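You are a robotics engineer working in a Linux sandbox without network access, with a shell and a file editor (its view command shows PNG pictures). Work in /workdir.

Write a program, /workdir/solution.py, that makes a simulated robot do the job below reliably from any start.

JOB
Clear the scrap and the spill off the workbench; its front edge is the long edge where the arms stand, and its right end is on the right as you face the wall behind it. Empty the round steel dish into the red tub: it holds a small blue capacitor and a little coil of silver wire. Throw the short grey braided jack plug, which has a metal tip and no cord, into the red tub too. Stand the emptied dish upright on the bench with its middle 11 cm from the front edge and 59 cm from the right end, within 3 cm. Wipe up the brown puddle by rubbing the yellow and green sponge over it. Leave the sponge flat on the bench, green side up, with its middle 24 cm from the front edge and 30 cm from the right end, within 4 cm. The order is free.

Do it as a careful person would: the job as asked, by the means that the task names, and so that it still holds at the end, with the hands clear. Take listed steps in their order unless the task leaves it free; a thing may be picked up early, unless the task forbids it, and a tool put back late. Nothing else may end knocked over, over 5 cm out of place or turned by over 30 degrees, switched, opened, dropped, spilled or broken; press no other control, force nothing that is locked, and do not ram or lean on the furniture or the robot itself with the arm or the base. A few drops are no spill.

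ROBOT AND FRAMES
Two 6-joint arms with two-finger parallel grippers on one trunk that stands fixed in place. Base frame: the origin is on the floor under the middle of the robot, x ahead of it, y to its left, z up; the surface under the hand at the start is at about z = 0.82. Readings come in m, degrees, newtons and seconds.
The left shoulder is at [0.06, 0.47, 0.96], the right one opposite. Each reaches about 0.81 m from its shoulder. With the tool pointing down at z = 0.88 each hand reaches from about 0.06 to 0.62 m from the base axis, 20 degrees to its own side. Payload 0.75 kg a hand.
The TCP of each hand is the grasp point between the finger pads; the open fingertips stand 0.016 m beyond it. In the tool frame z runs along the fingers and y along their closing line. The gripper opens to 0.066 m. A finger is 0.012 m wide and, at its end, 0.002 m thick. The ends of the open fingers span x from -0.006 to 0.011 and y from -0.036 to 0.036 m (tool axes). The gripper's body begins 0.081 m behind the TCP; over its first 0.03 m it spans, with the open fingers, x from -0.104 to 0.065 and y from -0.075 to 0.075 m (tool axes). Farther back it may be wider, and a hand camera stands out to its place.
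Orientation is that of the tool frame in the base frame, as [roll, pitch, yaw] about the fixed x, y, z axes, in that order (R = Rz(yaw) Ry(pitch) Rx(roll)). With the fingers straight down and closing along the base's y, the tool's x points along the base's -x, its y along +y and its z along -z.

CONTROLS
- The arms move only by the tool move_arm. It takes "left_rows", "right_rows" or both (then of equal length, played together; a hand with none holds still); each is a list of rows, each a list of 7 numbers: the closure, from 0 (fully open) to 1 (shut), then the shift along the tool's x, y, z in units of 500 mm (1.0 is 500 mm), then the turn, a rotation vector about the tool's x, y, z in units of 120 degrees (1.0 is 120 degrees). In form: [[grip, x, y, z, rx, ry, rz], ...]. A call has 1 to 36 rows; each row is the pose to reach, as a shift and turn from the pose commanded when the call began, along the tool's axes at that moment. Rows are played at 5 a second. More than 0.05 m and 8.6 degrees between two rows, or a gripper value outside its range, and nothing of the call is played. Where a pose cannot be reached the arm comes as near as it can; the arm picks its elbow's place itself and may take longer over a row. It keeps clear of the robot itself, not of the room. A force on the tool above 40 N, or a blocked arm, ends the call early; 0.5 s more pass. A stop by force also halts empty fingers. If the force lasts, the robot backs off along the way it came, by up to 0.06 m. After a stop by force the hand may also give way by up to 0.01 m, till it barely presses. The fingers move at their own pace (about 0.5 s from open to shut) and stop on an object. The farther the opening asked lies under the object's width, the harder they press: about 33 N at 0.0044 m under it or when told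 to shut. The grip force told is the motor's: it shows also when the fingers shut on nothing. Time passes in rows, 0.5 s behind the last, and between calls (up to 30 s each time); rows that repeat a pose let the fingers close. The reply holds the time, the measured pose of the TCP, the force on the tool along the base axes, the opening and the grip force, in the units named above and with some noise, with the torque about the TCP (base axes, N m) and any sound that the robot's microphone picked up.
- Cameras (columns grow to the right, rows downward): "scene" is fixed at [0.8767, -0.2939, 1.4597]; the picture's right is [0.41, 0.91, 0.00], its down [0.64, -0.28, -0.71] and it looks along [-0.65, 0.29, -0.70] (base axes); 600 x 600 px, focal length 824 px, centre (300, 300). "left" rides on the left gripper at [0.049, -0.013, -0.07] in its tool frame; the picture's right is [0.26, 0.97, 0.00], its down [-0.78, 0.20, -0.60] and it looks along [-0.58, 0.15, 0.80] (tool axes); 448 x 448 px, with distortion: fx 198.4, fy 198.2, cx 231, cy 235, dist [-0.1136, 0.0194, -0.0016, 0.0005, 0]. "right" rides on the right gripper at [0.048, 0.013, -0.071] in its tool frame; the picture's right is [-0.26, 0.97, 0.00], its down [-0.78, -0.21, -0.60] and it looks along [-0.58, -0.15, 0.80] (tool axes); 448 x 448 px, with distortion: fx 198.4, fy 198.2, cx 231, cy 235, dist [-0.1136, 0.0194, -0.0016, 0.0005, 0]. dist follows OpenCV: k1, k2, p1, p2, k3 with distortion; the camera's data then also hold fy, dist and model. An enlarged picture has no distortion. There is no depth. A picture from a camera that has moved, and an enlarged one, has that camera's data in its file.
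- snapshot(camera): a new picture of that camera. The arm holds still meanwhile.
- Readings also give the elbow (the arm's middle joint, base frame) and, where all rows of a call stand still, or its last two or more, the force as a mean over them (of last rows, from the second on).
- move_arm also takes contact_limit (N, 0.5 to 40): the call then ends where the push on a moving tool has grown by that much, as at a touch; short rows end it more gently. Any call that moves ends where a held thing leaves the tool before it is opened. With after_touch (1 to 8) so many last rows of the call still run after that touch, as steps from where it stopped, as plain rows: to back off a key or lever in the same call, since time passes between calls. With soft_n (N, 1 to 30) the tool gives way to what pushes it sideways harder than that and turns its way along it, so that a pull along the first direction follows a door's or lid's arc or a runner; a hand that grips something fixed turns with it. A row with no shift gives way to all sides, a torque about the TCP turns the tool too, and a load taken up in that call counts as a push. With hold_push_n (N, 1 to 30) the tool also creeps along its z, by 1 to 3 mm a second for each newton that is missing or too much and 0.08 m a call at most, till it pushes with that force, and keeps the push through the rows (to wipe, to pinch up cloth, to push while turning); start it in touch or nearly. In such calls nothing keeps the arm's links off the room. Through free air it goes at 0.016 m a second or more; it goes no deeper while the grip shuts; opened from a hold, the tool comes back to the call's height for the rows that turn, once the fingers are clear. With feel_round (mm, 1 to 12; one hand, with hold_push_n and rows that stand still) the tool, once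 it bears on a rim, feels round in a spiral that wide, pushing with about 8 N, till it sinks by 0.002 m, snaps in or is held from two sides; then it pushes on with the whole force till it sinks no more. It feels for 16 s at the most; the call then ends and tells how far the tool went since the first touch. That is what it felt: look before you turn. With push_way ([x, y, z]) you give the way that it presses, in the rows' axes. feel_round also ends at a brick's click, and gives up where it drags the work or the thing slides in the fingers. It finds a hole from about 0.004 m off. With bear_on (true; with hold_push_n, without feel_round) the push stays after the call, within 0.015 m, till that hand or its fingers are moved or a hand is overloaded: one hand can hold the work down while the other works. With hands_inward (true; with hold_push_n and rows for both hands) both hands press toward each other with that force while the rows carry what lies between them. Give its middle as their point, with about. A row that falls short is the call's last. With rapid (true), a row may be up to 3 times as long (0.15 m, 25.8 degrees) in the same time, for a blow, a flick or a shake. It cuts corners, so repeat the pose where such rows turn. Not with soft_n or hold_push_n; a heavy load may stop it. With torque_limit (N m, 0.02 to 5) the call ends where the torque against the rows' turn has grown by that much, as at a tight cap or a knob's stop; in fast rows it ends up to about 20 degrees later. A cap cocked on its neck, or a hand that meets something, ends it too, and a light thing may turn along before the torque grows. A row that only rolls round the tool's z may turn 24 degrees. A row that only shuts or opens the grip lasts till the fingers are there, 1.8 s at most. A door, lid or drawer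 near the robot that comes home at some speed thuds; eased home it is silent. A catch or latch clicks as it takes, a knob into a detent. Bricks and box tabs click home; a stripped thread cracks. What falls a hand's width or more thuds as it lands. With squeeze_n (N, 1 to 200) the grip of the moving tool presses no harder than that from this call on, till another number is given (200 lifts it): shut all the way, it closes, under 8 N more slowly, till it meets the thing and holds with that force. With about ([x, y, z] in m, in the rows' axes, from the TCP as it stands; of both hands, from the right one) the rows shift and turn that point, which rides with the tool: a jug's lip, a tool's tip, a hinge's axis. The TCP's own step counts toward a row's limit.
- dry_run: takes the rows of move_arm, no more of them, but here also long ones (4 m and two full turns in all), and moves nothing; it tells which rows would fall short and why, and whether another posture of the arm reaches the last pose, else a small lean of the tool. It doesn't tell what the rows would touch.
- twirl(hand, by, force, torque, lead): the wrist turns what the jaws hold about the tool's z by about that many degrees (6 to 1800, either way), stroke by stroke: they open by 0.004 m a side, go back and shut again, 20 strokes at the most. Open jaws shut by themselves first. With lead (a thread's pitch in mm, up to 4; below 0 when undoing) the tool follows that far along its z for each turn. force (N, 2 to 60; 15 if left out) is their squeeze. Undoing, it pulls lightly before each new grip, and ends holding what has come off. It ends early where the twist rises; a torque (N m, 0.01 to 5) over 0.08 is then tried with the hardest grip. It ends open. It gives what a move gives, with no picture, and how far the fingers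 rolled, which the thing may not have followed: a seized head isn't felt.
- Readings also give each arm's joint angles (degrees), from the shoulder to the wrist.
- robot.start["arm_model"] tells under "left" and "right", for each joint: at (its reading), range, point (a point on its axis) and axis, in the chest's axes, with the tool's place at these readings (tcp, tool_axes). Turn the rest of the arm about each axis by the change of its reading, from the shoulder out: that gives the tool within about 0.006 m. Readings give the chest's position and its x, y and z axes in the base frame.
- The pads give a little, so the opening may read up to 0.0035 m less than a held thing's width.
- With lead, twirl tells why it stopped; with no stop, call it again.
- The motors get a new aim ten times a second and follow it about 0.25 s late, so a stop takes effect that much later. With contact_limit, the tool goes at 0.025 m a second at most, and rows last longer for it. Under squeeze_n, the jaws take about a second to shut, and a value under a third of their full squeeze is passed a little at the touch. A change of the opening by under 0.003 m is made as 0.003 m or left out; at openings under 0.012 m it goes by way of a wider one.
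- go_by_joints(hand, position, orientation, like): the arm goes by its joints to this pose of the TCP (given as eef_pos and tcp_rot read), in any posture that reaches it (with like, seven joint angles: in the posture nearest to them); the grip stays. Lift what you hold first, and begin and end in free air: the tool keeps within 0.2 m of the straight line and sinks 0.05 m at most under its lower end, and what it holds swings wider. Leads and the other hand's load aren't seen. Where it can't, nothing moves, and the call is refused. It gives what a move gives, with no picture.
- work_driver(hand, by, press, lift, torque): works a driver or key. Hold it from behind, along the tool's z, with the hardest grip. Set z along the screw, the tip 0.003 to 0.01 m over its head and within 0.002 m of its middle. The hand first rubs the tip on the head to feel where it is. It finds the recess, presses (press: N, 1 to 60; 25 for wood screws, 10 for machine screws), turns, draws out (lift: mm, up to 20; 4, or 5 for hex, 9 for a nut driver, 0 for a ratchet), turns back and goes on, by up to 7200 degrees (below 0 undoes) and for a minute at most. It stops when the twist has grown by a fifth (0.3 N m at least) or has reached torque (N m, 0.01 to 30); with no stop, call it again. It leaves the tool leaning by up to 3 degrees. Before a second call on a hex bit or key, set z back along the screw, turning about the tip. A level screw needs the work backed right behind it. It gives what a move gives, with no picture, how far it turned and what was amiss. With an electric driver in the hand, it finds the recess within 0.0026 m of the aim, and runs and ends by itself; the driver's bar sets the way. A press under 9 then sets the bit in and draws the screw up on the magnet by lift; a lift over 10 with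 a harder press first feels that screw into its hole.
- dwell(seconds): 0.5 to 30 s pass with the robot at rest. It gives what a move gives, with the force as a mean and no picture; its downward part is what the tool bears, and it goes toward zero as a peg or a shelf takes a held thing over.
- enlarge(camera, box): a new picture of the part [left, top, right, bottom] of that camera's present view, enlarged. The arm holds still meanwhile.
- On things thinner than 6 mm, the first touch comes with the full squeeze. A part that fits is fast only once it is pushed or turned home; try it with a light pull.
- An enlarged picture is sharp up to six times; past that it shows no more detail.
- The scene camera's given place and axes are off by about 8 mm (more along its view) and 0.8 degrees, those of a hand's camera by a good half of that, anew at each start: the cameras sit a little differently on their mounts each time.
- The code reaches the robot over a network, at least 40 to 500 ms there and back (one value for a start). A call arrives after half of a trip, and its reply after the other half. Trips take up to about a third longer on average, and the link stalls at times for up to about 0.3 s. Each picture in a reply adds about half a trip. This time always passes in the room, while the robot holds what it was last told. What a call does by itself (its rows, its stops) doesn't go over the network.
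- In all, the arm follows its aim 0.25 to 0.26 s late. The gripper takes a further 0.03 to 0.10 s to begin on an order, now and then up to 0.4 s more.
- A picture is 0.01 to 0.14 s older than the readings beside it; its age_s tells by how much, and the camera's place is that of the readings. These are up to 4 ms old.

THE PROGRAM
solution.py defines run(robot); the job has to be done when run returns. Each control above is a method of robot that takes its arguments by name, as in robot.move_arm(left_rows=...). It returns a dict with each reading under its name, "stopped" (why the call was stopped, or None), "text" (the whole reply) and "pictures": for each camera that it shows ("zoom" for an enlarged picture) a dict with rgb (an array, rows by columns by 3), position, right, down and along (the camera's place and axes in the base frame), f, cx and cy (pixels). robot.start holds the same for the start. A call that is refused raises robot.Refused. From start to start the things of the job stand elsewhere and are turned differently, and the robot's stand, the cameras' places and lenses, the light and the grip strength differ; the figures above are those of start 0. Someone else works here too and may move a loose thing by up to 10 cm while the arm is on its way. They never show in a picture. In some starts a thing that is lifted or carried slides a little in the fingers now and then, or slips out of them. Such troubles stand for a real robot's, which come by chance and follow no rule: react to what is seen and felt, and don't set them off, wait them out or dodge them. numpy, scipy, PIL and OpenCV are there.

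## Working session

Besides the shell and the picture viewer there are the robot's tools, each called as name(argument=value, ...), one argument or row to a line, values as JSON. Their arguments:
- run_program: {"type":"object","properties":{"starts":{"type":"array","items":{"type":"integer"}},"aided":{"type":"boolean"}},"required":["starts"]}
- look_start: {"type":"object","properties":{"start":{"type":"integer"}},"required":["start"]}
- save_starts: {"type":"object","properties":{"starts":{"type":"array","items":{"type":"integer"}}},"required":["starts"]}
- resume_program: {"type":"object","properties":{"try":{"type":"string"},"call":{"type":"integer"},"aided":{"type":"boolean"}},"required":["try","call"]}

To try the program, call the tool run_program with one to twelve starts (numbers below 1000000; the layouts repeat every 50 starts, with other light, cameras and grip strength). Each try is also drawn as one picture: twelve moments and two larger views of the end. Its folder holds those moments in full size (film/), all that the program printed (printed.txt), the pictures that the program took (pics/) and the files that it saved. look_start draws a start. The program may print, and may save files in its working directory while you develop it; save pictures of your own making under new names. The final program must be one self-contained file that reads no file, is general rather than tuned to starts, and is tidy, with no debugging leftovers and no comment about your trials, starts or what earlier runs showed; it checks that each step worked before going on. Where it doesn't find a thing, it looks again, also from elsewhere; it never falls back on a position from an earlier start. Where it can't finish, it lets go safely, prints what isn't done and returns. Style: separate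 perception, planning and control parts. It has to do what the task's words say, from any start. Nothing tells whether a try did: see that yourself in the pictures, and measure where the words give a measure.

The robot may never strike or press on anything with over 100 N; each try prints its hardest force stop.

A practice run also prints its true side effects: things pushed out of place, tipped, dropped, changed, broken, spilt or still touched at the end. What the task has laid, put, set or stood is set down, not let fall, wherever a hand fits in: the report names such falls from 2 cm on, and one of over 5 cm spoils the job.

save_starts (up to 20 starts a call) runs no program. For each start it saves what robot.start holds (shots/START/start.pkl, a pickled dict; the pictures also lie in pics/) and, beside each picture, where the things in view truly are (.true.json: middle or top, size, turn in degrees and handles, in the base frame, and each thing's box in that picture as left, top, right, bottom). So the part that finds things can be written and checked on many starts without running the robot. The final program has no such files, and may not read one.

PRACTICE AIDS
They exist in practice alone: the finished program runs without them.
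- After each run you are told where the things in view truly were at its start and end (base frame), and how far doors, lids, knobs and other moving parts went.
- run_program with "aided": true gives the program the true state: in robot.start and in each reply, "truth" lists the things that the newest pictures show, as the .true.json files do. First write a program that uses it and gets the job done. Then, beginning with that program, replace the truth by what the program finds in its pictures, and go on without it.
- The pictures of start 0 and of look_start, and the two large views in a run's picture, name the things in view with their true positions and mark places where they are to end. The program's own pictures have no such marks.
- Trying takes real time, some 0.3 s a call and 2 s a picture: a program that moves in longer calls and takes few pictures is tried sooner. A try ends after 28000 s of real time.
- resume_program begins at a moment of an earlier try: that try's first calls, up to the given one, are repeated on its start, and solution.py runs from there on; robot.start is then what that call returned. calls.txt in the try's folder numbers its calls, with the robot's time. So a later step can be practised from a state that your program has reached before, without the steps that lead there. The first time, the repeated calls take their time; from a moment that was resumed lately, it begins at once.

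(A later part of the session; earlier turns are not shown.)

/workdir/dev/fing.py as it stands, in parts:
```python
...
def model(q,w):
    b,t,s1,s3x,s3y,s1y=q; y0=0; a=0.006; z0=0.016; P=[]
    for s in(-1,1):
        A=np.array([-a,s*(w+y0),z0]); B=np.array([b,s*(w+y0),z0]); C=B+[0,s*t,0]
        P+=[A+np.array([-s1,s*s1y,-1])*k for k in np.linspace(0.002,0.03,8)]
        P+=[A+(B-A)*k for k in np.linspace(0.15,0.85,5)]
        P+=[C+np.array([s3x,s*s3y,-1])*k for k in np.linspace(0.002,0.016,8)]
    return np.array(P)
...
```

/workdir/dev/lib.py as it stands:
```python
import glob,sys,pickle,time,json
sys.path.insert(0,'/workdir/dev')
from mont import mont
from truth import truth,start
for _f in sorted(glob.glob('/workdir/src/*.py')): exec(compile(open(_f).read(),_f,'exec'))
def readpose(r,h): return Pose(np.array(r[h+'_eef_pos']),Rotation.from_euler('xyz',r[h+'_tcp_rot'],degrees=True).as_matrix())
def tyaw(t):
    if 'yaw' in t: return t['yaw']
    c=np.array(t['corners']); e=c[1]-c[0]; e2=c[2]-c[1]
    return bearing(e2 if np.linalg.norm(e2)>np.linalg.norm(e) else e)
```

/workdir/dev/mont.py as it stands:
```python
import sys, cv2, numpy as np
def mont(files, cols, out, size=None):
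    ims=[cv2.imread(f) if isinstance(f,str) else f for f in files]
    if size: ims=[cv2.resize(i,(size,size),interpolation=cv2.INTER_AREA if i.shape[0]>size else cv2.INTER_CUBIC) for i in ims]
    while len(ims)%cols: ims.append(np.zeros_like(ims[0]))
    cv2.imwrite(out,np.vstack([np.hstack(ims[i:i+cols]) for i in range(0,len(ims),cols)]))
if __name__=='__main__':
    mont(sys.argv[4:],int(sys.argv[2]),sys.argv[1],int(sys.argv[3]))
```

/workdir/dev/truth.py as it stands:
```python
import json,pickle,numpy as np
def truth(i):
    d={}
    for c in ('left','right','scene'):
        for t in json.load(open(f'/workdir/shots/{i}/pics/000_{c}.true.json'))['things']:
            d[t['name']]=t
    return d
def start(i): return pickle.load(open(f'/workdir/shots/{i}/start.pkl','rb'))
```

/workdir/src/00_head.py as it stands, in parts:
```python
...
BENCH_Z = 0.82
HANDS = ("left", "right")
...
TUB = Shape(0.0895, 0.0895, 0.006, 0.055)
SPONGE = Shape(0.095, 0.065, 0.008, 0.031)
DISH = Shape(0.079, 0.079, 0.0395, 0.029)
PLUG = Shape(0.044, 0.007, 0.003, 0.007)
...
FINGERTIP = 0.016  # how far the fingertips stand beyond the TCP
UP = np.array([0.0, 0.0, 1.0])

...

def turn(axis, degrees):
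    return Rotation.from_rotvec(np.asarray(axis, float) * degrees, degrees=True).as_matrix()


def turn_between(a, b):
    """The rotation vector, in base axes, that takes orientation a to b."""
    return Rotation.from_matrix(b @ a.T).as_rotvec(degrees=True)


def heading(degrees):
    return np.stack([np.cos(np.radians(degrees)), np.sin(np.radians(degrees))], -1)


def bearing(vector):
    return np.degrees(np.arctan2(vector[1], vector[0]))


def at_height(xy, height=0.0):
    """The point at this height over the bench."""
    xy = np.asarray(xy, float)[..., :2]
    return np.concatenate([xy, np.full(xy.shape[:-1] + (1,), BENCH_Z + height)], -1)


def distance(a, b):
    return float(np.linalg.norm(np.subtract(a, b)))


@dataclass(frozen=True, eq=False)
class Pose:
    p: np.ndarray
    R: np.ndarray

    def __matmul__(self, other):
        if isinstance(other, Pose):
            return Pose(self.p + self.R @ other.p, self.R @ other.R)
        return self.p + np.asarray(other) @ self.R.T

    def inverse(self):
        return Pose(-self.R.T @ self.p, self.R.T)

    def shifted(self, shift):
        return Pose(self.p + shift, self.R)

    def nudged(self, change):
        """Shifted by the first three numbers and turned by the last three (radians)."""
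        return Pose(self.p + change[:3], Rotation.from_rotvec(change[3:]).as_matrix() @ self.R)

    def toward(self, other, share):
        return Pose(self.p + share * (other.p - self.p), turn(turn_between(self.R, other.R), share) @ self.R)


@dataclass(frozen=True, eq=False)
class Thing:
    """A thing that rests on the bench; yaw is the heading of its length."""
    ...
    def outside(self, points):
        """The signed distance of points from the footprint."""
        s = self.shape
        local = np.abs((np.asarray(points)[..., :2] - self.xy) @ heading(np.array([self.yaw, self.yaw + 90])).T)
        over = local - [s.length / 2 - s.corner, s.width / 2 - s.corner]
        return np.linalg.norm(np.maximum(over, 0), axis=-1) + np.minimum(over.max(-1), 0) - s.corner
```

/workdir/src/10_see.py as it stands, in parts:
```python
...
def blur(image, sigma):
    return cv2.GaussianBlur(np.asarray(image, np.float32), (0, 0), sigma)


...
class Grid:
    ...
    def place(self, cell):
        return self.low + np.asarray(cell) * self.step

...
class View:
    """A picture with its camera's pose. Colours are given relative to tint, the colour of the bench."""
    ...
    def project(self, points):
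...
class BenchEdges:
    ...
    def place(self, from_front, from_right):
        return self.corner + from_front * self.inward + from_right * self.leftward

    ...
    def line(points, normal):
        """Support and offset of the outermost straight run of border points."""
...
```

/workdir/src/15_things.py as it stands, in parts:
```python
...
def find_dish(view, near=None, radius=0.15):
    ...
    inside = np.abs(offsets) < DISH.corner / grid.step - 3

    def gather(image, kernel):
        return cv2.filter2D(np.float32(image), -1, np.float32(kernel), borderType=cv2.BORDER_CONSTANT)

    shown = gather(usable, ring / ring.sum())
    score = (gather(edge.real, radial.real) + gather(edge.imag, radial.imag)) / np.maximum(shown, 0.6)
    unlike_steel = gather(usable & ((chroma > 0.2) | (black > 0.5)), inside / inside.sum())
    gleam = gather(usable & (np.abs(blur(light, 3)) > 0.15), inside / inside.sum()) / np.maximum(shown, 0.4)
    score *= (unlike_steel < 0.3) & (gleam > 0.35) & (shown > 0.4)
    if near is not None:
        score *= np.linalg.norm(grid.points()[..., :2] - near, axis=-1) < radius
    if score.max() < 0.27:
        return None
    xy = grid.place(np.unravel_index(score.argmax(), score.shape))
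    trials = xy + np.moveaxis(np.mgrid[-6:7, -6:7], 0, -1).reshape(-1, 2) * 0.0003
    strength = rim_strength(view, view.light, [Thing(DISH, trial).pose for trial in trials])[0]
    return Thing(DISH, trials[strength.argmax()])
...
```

```bash
cd /workdir; python3 - <<'E'
s=open('src/15_things.py').read()
s=s.replace("usable & (np.abs(blur(light, 3)) > 0.15)","usable & (blur(light, 1.5) > 0.15)").replace("(gleam > 0.35)","(gleam > 0.07) & (gleam < 0.8)")
open('src/15_things.py','w').write(s)
s=open('src/00_head.py').read()
a=s.index('def turn(axis'); b=s.index('def heading')
s=s[:a]+'''def turn(axis, degrees):
    """The rotation about an axis; either may be an array of many."""
    vectors = np.asarray(axis, float) * np.asarray(degrees, float)[..., None]
    return Rotation.from_rotvec(vectors.reshape(-1, 3), degrees=True).as_matrix().reshape(vectors.shape + (3,))


def turn_between(a, b):
    """The rotation vector, in base axes, that takes orientation a to b."""
    return Rotation.from_matrix(b @ a.T).as_rotvec(degrees=True)


def wrapped(degrees):
    return (degrees + 180) % 360 - 180


'''+s[b:]
s=s.replace("    return np.degrees(np.arctan2(vector[1], vector[0]))","    return np.degrees(np.arctan2(vector[..., 1], vector[..., 0]))")
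a=s.index('class Pose:'); b=s.index('    def shifted')
s=s[:a]+'''class Pose:
    """A position and an orientation, or arrays of many."""
    p: np.ndarray
    R: np.ndarray

    @classmethod
    def stack(cls, poses):
        return cls(np.array([pose.p for pose in poses]), np.array([pose.R for pose in poses]))

    def __getitem__(self, index):
        return Pose(self.p[index], self.R[index])

    def __matmul__(self, other):
        """Chains two poses, or carries points from this frame into its parent."""
        if isinstance(other, Pose):
            return Pose(self.p + (self.R @ other.p[..., None])[..., 0], self.R @ other.R)
        return (self.p if self.p.ndim == 1 else self.p[..., None, :]) + other @ np.swapaxes(self.R, -1, -2)

    def inverse(self):
        return Pose(-self.R.T @ self.p, self.R.T)

    def raised(self, height):
        return self.shifted(height * UP)

'''+s[b:]
s=s.replace("UP = np.array([0.0, 0.0, 1.0])","X_AXIS, Y_AXIS, UP = np.eye(3)\nFINGERS_DOWN = np.diag([-1.0, 1.0, -1.0])")
open('src/00_head.py','w').write(s)
E
cat > src/20_plan.py <<'E'

# ---------------------------------------------------------------- planning: reach and clearance

def excess(value, easy, limit):
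    """Zero up to easy, one at limit, and prohibitive beyond it."""
    share = np.maximum((value - easy) / (limit - easy), 0)
    return np.where(share > 1, 100 + share, share ** 2)


FEASIBLE = 100  # plans that cost less break no limit


class Arm:
    """One arm's geometry, and how its true tool pose lies against the readings."""

    def __init__(self, model, chest):
        points = np.array(model["point"]) + chest
        self.shoulder = points[1]
        self.upper, self.fore = distance(points[1], points[3]), distance(points[3], points[5])
        self.hand = distance(points[5], np.add(model["tcp"], chest))
        self.offset, self.twist = np.zeros(3), np.eye(3)

    def true(self, read):
        return Pose(read.p + self.offset, self.twist @ read.R)

    def as_read(self, true):
        return Pose(true.p - self.offset, self.twist.T @ true.R)

    def outward(self, xy):
        """The heading from the shoulder to a place."""
        return bearing(np.asarray(xy)[..., :2] - self.shoulder[:2])

    def posture(self, poses):
        """Stretch (1 is a straight arm), the upper arm's lean, the three wrist angles and points along the forearm."""
        read = self.as_read(poses)
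        wrist = read.p - self.hand * read.R[..., 2]
        out, up = np.linalg.norm(wrist[..., :2] - self.shoulder[:2], axis=-1), wrist[..., 2] - self.shoulder[2]
        span = np.hypot(out, up)
        bend = np.arccos(np.clip((span ** 2 - self.upper ** 2 - self.fore ** 2) / (2 * self.upper * self.fore), -1, 1))
        lean = np.arctan2(out, up) - np.arctan2(self.fore * np.sin(bend), self.upper + self.fore * np.cos(bend))
        forearm = turn(UP, self.outward(wrist)) @ turn(Y_AXIS, np.degrees(lean + bend))
        m = np.swapaxes(forearm, -1, -2) @ read.R
        angles = np.degrees([np.arctan2(m[..., 1, 2], m[..., 0, 2]), np.arccos(np.clip(m[..., 2, 2], -1, 1)),
                             np.arctan2(m[..., 2, 1], -m[..., 2, 0])])
        links = wrist[..., None, :] - np.array([0, 0.08, 0.16])[:, None] * forearm[..., None, :, 2]
        return span / (self.upper + self.fore), np.degrees(lean), angles, links

    def strain(self, poses):
        """The cost of poses by how near they bring the joints to their ends."""
        stretch, lean, (swivel, bend, roll), _ = self.posture(poses)
        return (excess(stretch, 0.90, 0.985) + excess(-stretch, -0.42, -0.30) + excess(lean, 62, 77)
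                + excess(-bend, -38, -16) + excess(bend, 105, 121)
                + excess(np.abs(swivel), 90, 160) + excess(np.abs(roll), 90, 165))


def tool_orientation(yaw, tilt=0.0, lean_heading=None):
    """Fingers down, closing across the heading yaw, then tilted so that they point towards lean_heading (or yaw)."""
    axis = at_height(heading((yaw if lean_heading is None else lean_heading) - 90.0), -BENCH_Z)
    return turn(axis, tilt) @ turn(UP, yaw) @ FINGERS_DOWN


def finger_points(opening):
    """Points on the fingers' hull in the tool frame, from the tips up."""
    back = np.array([0, 0.008, 0.016, 0.026, 0.038, 0.052, 0.07])
    return np.array([(x, side * (opening / 2 + y), FINGERTIP - 0.001 - b) for b in back for side in (-1, 1)
                     for x in (-0.005 - 0.3 * b, 0.006 + 0.22 * b) for y in (0, 0.002 + 0.48 * b)])


BODY_POINTS = np.array([(x, y, z) for x in (-0.104, -0.06, -0.02, 0.025, 0.065) for y in (-0.075, -0.037, 0, 0.037, 0.075)
                        for z in (-0.081, -0.111)]
                       + [(0.05 * c, 0.05 * s, -0.16) for c, s in heading(np.arange(0, 360, 60))])
FOREARM_RADIUS = 0.045
PLATFORM_FRONT, PLATFORM_TOP = 0.19, 0.90


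def hull_points(shape):
    """Points round the foot and the top of a shape, in its own frame."""
    spokes = heading(np.arange(15, 360, 30.0))
    ring = np.sign(spokes) * (np.array([shape.length, shape.width]) / 2 - shape.corner) + shape.corner * spokes
    ring = np.r_[ring, (ring + np.roll(ring, 1, axis=0)) / 2]
    return np.concatenate([np.c_[ring, np.full(len(ring), z)] for z in (0, shape.height)])


class Room:
    """What stands in the way."""

    def __init__(self, things):
        self.things = [thing for thing in things if thing is not None]

    def plus(self, *things):
        return Room([*self.things, *things])

    def gap(self, points):
        """The least distance of each set of points from the things and from the robot's own platform."""
        gaps = [np.maximum(points[..., 0] - PLATFORM_FRONT, points[..., 2] - PLATFORM_TOP)]
        gaps += [np.maximum(thing.outside(points), points[..., 2] - BENCH_Z - thing.shape.height) for thing in self.things]
        return np.min(gaps, axis=0).min(-1)

    def cost(self, arm, poses, opening, load=None, touched=()):
        """The cost of tool poses by reach and clearance. Fingers and load may come near the things in touched."""
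        whole = self.plus(*touched)
        body, links = poses @ BODY_POINTS, arm.posture(poses)[3]
        body_gap = np.minimum(whole.gap(body), body[..., 2].min(-1) - BENCH_Z)
        link_gap = np.minimum(whole.gap(links), links[..., 2].min(-1) - BENCH_Z) - FOREARM_RADIUS
        low_points = finger_points(opening) if load is None else np.r_[finger_points(opening), load]
        return (arm.strain(poses) + excess(-body_gap, -0.03, -0.004) + excess(-link_gap, -0.05, -0.01)
                + excess(-self.gap(poses @ low_points), -0.018, -0.002))


def arm_yaw(arm, pose):
    """The tool's yaw, counted so that the way from one value to another stays within the wrist's range."""
    outward = arm.outward(pose.p)
    return outward + wrapped(bearing(pose.R[:, 1]) - 90 - outward)


def route(arm, room, start, goal, opening, load=None):
    """The lowest clear path of the form up, across, down; as poses, with its cost."""
    swing = arm_yaw(arm, goal) - arm_yaw(arm, start)
    unswung = Pose(goal.p, turn(UP, -swing) @ goal.R)
    count = 2 + int(max(distance(start.p, goal.p) / 0.015, abs(swing) / 8))
    across = [start.toward(unswung, share) for share in np.linspace(0, 1, count)]
    across = Pose.stack([Pose(pose.p, turn(UP, swing * share) @ pose.R) for pose, share in zip(across, np.linspace(0, 1, count))])
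    options = []
    for least in min(start.p[2], goal.p[2]) + np.arange(0, 0.15, 0.01):
        path = across.shifted(np.maximum(least - across.p[:, 2:], 0) * UP)
        options.append((room.cost(arm, path, opening, load)[1:].max() + 4 * (least - BENCH_Z), path))
    cost, path = min(options, key=lambda option: option[0])
    return [path[k] for k in range(count)] + [goal], cost


# ---------------------------------------------------------------- planning: the steps

@dataclass(frozen=True, eq=False)
class Grasp:
    """A tool pose on a thing, given in the thing's own frame."""
    hand: str
    on_thing: Pose
    opening: float
    cost: float

    def pose(self, thing):
        return thing.pose @ self.on_thing


def with_tips_at(xy, height, orientation, opening):
    """The tool pose with the middle of its fingertips over xy and their lowest corner at this height."""
    tips = finger_points(opening)[:8] @ orientation.T
    return Pose(at_height(xy, height - tips[:, 2].min()) - FINGERTIP * orientation[:, 2] * (1, 1, 0), orientation)


def grasp_cost(arm, room, thing, pose, opening, hover):
    poses = Pose.stack([pose.raised(height) for height in (0, hover / 2, hover)])
    return room.cost(arm, poses, opening, touched=[thing]).max(0)


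def plan_pinches(arms, room, thing, opening, tip_height, hover):
    """Grasps across a thing's width, the best first."""
    grasps = []
    for hand, arm in arms.items():
        for yaw in (thing.yaw, thing.yaw + 180):
            leans = [(tilt, yaw) for tilt in (0, 12, -12, 24, -24, 36)] + [(tilt, yaw + side) for tilt in (8, 16) for side in (90, -90)]
            for tilt, lean_heading in leans:
                pose = with_tips_at(thing.xy, tip_height, tool_orientation(yaw, tilt, lean_heading), opening)
                awkward = abs(tilt) / 30 if lean_heading == yaw else tilt / 8
                cost = grasp_cost(arm, room, thing, pose, opening, hover) + awkward
                grasps.append(Grasp(hand, thing.pose.inverse() @ pose, opening, cost))
    return sorted(grasps, key=lambda grasp: grasp.cost)


def plan_drop(arm, room, tub, held, opening):
    """The tool poses over and in the tub for letting go of a small thing, and their cost; held are its points."""
    options = []
    points = np.r_[finger_points(opening), held]
    for tilt in (0, 10, 20, 30, 40):
        for yaw in arm.outward(tub.xy) + np.array([0, -30, 30]):
            orientation = tool_orientation(yaw, tilt, arm.outward(tub.xy))
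            for height in (0.016, 0.026, 0.036, 0.046):
                pose = with_tips_at(tub.xy + heading(arm.outward(tub.xy)) * np.tan(np.radians(tilt)) * (TUB.height - height) / 2,
                                    height, orientation, opening)
                placed = pose @ points
                pose = pose.raised(max(BENCH_Z + 0.008 - placed[:, 2].min(), 0))
                placed = pose @ points
                free = np.maximum(-tub.outside(placed) - 0.003, placed[:, 2] - BENCH_Z - TUB.height).min()
                over = pose.raised(BENCH_Z + TUB.height + 0.02 - placed[:, 2].min())
                cost = room.cost(arm, Pose.stack([pose, over]), opening, touched=[tub]).max()
                options.append((cost + excess(-free, -0.016, -0.006) + 25 * height + tilt / 60, over, pose))
    return min(options, key=lambda option: option[0])


DISH_OPENING = 0.026
DISH_HOVER = 0.065
POUR_TILTS = np.arange(0, 131, 10)
POUR_YAWS = np.arange(-180, 180, 10)


def rim_grip(tilt, side):
    """The tool's pose in the dish's frame for a grip on its wall; the fingers point along x, tilted from upright."""
    orientation = tool_orientation(0.0, tilt)
    tip_height = 0.010
    middle = 0.55 * (DISH.height - tip_height) * np.tan(np.radians(tilt))
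    pose = with_tips_at((middle, side * (DISH.corner - 0.002)), tip_height, orientation, 0.0)
    return pose.raised(-BENCH_Z)


def plan_dish_stand(arm, room, xy, grip, opening):
    """The dish's yaw that best suits taking or leaving it at a place with this grip; as (cost, Thing)."""
    yaws = np.arange(0, 360, 7.5)
    dish = Thing(DISH, np.asarray(xy))
    poses = Pose(np.tile(at_height(xy), (len(yaws), 1)), turn(UP, yaws)) @ grip
    costs = np.max([room.cost(arm, poses.raised(height), opening, touched=[dish]) for height in (0, 0.03, DISH_HOVER)], axis=0)
    costs += np.abs(wrapped(bearing(poses.R[..., 1]) - 90 - arm.outward(xy))) / 300
    return costs.min(), replace(dish, yaw=yaws[costs.argmin()])


def plan_pour(arm, room, tub, grip):
    """Tool poses that tip the held dish over the tub, from level to past upright, and their cost.

    For each part of the rim that could serve as the lip, the dish's yaw along the way is found by dynamic programming.
    """
    load = grip.inverse() @ hull_points(DISH)
    tilts = POUR_TILTS[:, None] + 0.0 * POUR_YAWS
    yaws = arm.outward(tub.xy) + POUR_YAWS + 0.0 * tilts
    apart = np.abs(np.subtract.outer(POUR_YAWS, POUR_YAWS))
    best = (np.inf, None)
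    for lip_angle in bearing(grip.p) + np.arange(75, 286, 15):
        lip = np.r_[DISH.corner * heading(lip_angle), DISH.height]
        orientations = turn(UP, yaws) @ turn(np.r_[heading(lip_angle + 90), 0], tilts)
        lips = at_height(tub.xy - 0.012 * heading(yaws + lip_angle), TUB.height + 0.014)
        lips[..., 2] += DISH.height * np.maximum(np.cos(np.radians(tilts)), 0)
        poses = Pose(lips - orientations @ lip, orientations) @ grip
        costs = room.plus(tub).cost(arm, poses, 0.005, load)
        wrist = arm.posture(poses)[2]
        total, ways = costs[0], []
        for k in range(1, len(POUR_TILTS)):
            swing = np.abs(wrist[:, k, :, None] - wrist[:, k - 1, None, :]).max(0)
            step = total + excess(apart, 0, 21) / (2 if POUR_TILTS[k] < 70 else 1) + excess(swing, 15, 45)
            ways.append(step.argmin(1))
            total = step.min(1) + costs[k]
        columns = [total.argmin()]
        for way in ways[::-1]:
            columns.insert(0, way[columns[0]])
        cost = total.min() if total.min() >= FEASIBLE else total.min() / 6
        if cost < best[0]:
            best = (cost, [poses[k, column] for k, column in enumerate(columns)])
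    return best


def plan_dish_grasp(arms, room, dish, destination, tub=None):
    """The best grip for bringing the dish to a place, by way of a pour into the tub if one is given."""
    options = []
    for hand, arm in arms.items():
        for tilt in (15, 28, 40):
            for side in (-1, 1):
                grip = rim_grip(tilt, side)
                cost, turned = plan_dish_stand(arm, room.plus(tub), dish.xy, grip, DISH_OPENING)
                cost += plan_dish_stand(arm, room.plus(tub), destination, grip, DISH_OPENING)[0]
                if tub is not None and cost < FEASIBLE:
                    cost += plan_pour(arm, room, tub, grip)[0]
                options.append(Grasp(hand, dish.pose.inverse() @ turned.pose @ grip, DISH_OPENING, cost))
    return min(options, key=lambda grasp: grasp.cost)

E
cat > dev/t_plan.py <<'E'
from lib import *
s=start(0); arms={h:Arm(s['arm_model'][h],np.array(s['chest position'])) for h in HANDS}
for h in HANDS: print(s[h+'_joint angles'],[np.round(x,2) for x in arms[h].posture(readpose(s,h))[:3]])
for i in range(30):
    T=truth(i); mk=lambda n,sh: Thing(sh,np.array(T[n]['centre'][:2]),tyaw(T[n]))
    tub,dish,sp,plug=mk('red battery recycling tub',TUB),mk('steel dish',DISH),mk('sponge',SPONGE),mk('braided jack plug',PLUG)
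    off=dish.xy-[0.48,-0.13]; t0=time.time()
    gp=plan_pinches(arms,Room([tub,dish,sp]),plug,0.026,0.001,0.05)[0]
    dr=plan_drop(arms[gp.hand],Room([dish,sp]),tub,gp.on_thing.inverse()@hull_points(PLUG),0.02)
    g=plan_dish_grasp(arms,Room([sp]),dish,off+[0.35,0.05],tub)
    c,P=plan_pour(arms[g.hand],Room([sp]),tub,g.on_thing)
    gs=plan_pinches(arms,Room([tub]),sp,0.066,0.01,0.06)[0]
    tl=lambda R: np.degrees(np.arccos(-R[2,2]))
    w=arms[g.hand].posture(Pose.stack(P))
    print(i,'plug %s %.1f t%d drop %.1f h%.3f t%d'%(gp.hand[0],gp.cost,tl(gp.on_thing.R),dr[0],dr[2].p[2]-.835,tl(dr[2].R)),'| dish %s %.1f t%d pour %.1f'%(g.hand[0],g.cost,tl(g.on_thing.R),c),'end',np.round(w[2][:,-1]),'%.2f'%w[0].max(),'| sp %s %.1f t%d'%(gs.hand[0],gs.cost,tl(gs.on_thing.R)),'%.1fs'%(time.time()-t0))
E
cd dev; python3 t_plan.py
```

```text
[61.1, 21.9, 0.0, 59.7, 0.0, 99.2, 61.0] [np.float64(0.91), np.float64(33.16), array([ 8.000e-02,  9.919e+01, -6.113e+01])]
[49.5, 2.0, 0.0, 82.3, 0.0, 96.2, 49.3] [np.float64(0.81), np.float64(13.21), array([-3.000e-02,  9.624e+01,  4.936e+01])]
0 plug l 0.0 t0 drop 1.3 h0.037 t20 | dish l 203.8 t39 pour 105.2 end [-92.  87. -53.] 0.97 | sp r 0.0 t0 6.5s
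1 plug l 0.3 t0 drop 0.8 h0.016 t0 | dish l 101.8 t27 pour 206.2 end [ 94. 103.  53.] 0.90 | sp r 0.0 t0 6.4s
2 plug l 0.0 t0 drop 0.7 h0.016 t0 | dish l 102.0 t15 pour 311.8 end [130. 121. -70.] 0.83 | sp r 0.0 t0 7.0s/workdir/dev/t_plan.py:13: RuntimeWarning: invalid value encountered in arccos
  tl=lambda R: np.degrees(np.arccos(-R[2,2]))
Traceback (most recent call last):
  File "/workdir/dev/t_plan.py", line 15, in <module>
    print(i,'plug %s %.1f t%d drop %.1f h%.3f t%d'%(gp.hand[0],gp.cost,tl(gp.on_thing.R),dr[0],dr[2].p[2]-.835,tl(dr[2].R)),'| dish %s %.1f t%d pour %.1f'%(g.hand[0],g.cost,tl(g.on_thing.R),c),'end',np.round(w[2][:,-1]),'%.2f'%w[0].max(),'| sp %s %.1f t%d'%(gs.hand[0],gs.cost,tl(gs.on_thing.R)),'%.1fs'%(time.time()-t0))
                                                                                                                                                                                                                                              ~~~~~~~~~~~~~~~~~~^~~~~~~~~~~~~~~~~~~~~~~~~~~~~~~~~~~~~~~
ValueError: cannot convert float NaN to integer
```

```bash
cd /workdir/dev; cat > t2.py <<'E'
from lib import *
np.set_printoptions(linewidth=200,suppress=True)
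s=start(0); arms={h:Arm(s['arm_model'][h],np.array(s['chest position'])) for h in HANDS}
i=0
T=truth(i); mk=lambda n,sh: Thing(sh,np.array(T[n]['centre'][:2]),tyaw(T[n]))
tub,dish,sp,plug=mk('red battery recycling tub',TUB),mk('steel dish',DISH),mk('sponge',SPONGE),mk('braided jack plug',PLUG)
room=Room([sp])
for h in HANDS:
  arm=arms[h]
  for tilt in (15,28,40):
    for side in (-1,1):
        grip=rim_grip(tilt,side)
        c1=plan_dish_stand(arm,room.plus(tub),dish.xy,grip,DISH_OPENING)[0]; c2=plan_dish_stand(arm,room.plus(tub),np.array([.35,.05]),grip,DISH_OPENING)[0]
        c,P=plan_pour(arm,room,tub,grip); P=Pose.stack(P)
        print(h,tilt,side,round(c1,1),round(c2,1),round(c,1),np.round(arm.strain(P)),np.round((P@BODY_POINTS)[...,2].min(-1)-.82,2)[-4:],np.round(arm.posture(P)[3][...,2].min(-1)-.82,2)[-1], np.round(room.plus(tub).gap(P@(grip.inverse()@hull_points(DISH))).min(),3))
E
python3 t2.py
```

```text
left 15 -1 204.0 0.1 312.5 [0. 0. 0. 0. 0. 0. 0. 0. 0. 0. 0. 0. 1. 1.] [ 0.04  0.02  0.01 -0.01] -0.0 0.014
left 15 1 204.0 0.0 313.7 [0. 0. 0. 0. 0. 0. 0. 0. 0. 0. 0. 0. 1. 1.] [ 0.04  0.02  0.01 -0.01] -0.0 0.014
left 28 -1 203.7 0.1 210.0 [0. 0. 0. 0. 1. 1. 0. 0. 0. 0. 0. 0. 0. 0.] [ 0.03  0.01 -0.01 -0.03] 0.06 0.014
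left 28 1 203.7 0.1 208.7 [0. 0. 0. 0. 1. 1. 0. 0. 0. 0. 0. 0. 0. 0.] [ 0.03  0.01 -0.01 -0.03] 0.06 0.014
left 40 -1 203.7 0.2 106.0 [0. 0. 0. 0. 0. 1. 1. 0. 0. 0. 0. 0. 0. 0.] [ 0.06  0.03  0.01 -0.  ] 0.1 0.014
left 40 1 203.6 0.2 105.2 [0. 0. 0. 0. 0. 1. 1. 0. 0. 0. 0. 0. 0. 0.] [ 0.06  0.03  0.01 -0.  ] 0.1 0.014
right 15 -1 0.0 0.1 418.2 [  0.   1. 101.   1.   0.   0.   0.   0.   0.   0.   0.   1.   1.   1.] [ 0.04  0.02  0.01 -0.01] -0.0 0.014
right 15 1 0.0 0.1 519.1 [  0.   1. 101.   1.   0.   0.   0.   0.   0.   0.   0.   1.   1.   1.] [ 0.04  0.02  0.01 -0.01] -0.0 0.014
right 28 -1 0.1 0.1 312.0 [0. 0. 0. 0. 0. 0. 0. 0. 0. 0. 0. 0. 1. 1.] [ 0.04  0.01 -0.01 -0.03] 0.04 0.014
right 28 1 0.1 0.1 411.9 [0. 0. 0. 0. 0. 0. 0. 0. 0. 0. 0. 0. 0. 1.] [ 0.04  0.01 -0.01 -0.03] 0.04 0.014
right 40 -1 0.5 0.1 207.2 [0. 0. 0. 0. 0. 0. 0. 0. 0. 0. 0. 0. 0. 0.] [ 0.04  0.02 -0.   -0.02] 0.08 0.014
right 40 1 0.2 0.1 208.9 [0. 0. 0. 0. 0. 1. 0. 0. 0. 0. 0. 0. 0. 0.] [ 0.03  0.01 -0.01 -0.03] 0.09 0.014
```

```bash
cd /workdir/dev; cat > t2.py <<'E'
from lib import *
ims=[]
def box(im,v,P,lo,hi,col):
    c=np.array([[x,y,z] for x in(lo[0],hi[0]) for y in(lo[1],hi[1]) for z in(lo[2],hi[2])]); uv=(v.project(P@c)-o)*k
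    for a in range(8):
        for b in range(a):
            if bin(a^b).count('1')==1: cv2.line(im,tuple(uv[a].astype(int)),tuple(uv[b].astype(int)),col,1,cv2.LINE_AA)
for i,h in ((4,'left'),(14,'left'),(13,'left'),(7,'right'),(17,'right'),(19,'right')):
    s=start(i); v=View(s['pictures']['scene']); P=readpose(s,h)
    c=v.project(P@np.array([-0.01,0,-0.08])); o=(c-130).astype(int); k=2.2
    im=cv2.warpAffine((255*(v.rgb/255.)**0.5).astype(np.uint8)[...,::-1],np.array([[k,0,-o[0]*k],[0,k,-o[1]*k]]),(572,572),flags=cv2.INTER_CUBIC)
    box(im,v,P,(-0.035,-0.075,-0.111),(0.035,0.075,-0.081),(0,0,255)); box(im,v,P,(-0.104,-0.025,-0.135),(-0.035,0.025,-0.081),(0,255,0)); box(im,v,P,(0.035,-0.03,-0.111),(0.065,0.03,-0.055),(255,128,0))
    ims.append(im)
mont(ims,3,'m1.png')
E
python3 t2.py
```

```text
(no output)
```

View /workdir/dev/m1.png

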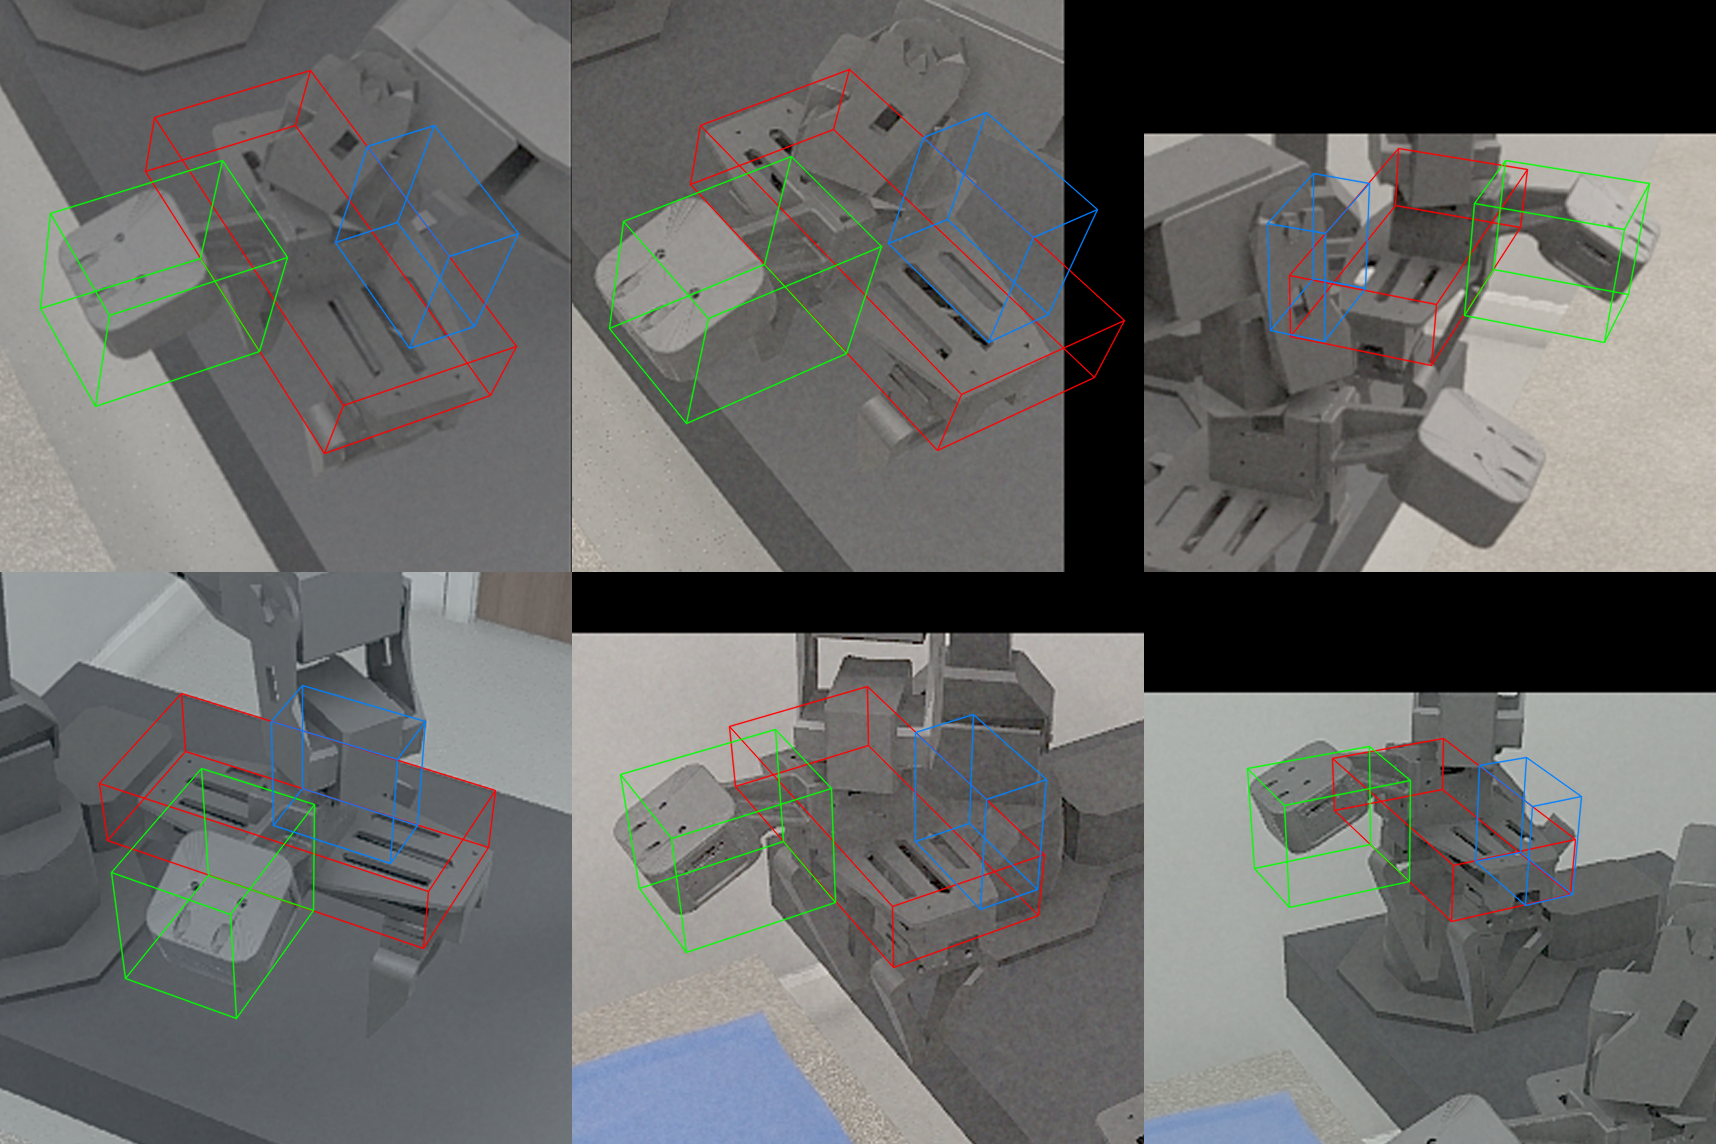

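```bash
cd /workdir; ls -la . src dev runs; wc -l src/*
```

```text
.:
total 36
drwxr-xr-x  8 agent agent 4096 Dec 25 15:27 .
drwxr-xr-x 22 root  root  4096 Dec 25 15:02 ..
drwxr-xr-x  2 agent agent 4096 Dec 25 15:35 dev
drwxr-xr-x  2 agent agent 4096 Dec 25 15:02 pics
drwxr-xr-x  7 agent agent 4096 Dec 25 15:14 runs
drwxr-xr-x 32 agent agent 4096 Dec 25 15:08 shots
-rw-r--r--  1 agent agent 3339 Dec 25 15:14 solution.py
drwxr-xr-x  2 agent agent 4096 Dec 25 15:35 src
drwxr-xr-x  3 agent agent 4096 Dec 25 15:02 start0

dev:
total 2964
drwxr-xr-x 2 agent agent    4096 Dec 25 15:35 .
drwxr-xr-x 8 agent agent    4096 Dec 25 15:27 ..
-rw-r--r-- 1 agent agent    1021 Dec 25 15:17 an1.py
-rw-r--r-- 1 agent agent    1652 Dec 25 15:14 base0.py
-rw-r--r-- 1 agent agent    1002 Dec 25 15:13 cam.py
-rw-r--r-- 1 agent agent    1687 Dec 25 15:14 exp1.py
-rw-r--r-- 1 agent agent    2595 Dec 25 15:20 fing.py
-rw-r--r-- 1 agent agent     510 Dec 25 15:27 lib.py
-rw-r--r-- 1 agent agent 2276378 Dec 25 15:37 m1.png
-rw-r--r-- 1 agent agent  283835 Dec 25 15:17 map1.png
-rw-r--r-- 1 agent agent  404683 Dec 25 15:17 map4.png
-rw-r--r-- 1 agent agent     506 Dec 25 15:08 mont.py
-rw-r--r-- 1 agent agent    5535 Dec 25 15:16 reg.py
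-rw-r--r-- 1 agent agent     955 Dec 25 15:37 t2.py
-rw-r--r-- 1 agent agent    1248 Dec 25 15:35 t_plan.py
-rw-r--r-- 1 agent agent     684 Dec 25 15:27 t_scene.py
-rw-r--r-- 1 agent agent     300 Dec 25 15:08 truth.py

runs:
total 28
drwxr-xr-x 7 agent agent 4096 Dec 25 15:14 .
drwxr-xr-x 8 agent agent 4096 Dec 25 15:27 ..
drwxr-xr-x 3 agent agent 4096 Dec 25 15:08 003_start4
drwxr-xr-x 4 agent agent 4096 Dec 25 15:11 004_start0
drwxr-xr-x 4 agent agent 4096 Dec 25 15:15 005_start1
drwxr-xr-x 4 agent agent 4096 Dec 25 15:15 005_start3
drwxr-xr-x 4 agent agent 4096 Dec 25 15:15 005_start4

src:
total 64
drwxr-xr-x 2 agent agent  4096 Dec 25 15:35 .
drwxr-xr-x 8 agent agent  4096 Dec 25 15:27 ..
-rw-r--r-- 1 agent agent  4691 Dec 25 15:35 00_head.py
-rw-r--r-- 1 agent agent 17315 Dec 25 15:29 10_see.py
-rw-r--r-- 1 agent agent  9015 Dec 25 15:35 15_things.py
-rw-r--r-- 1 agent agent 13283 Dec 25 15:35 20_plan.py
  143 src/00_head.py
  349 src/10_see.py
  161 src/15_things.py
  261 src/20_plan.py
  914 total
```

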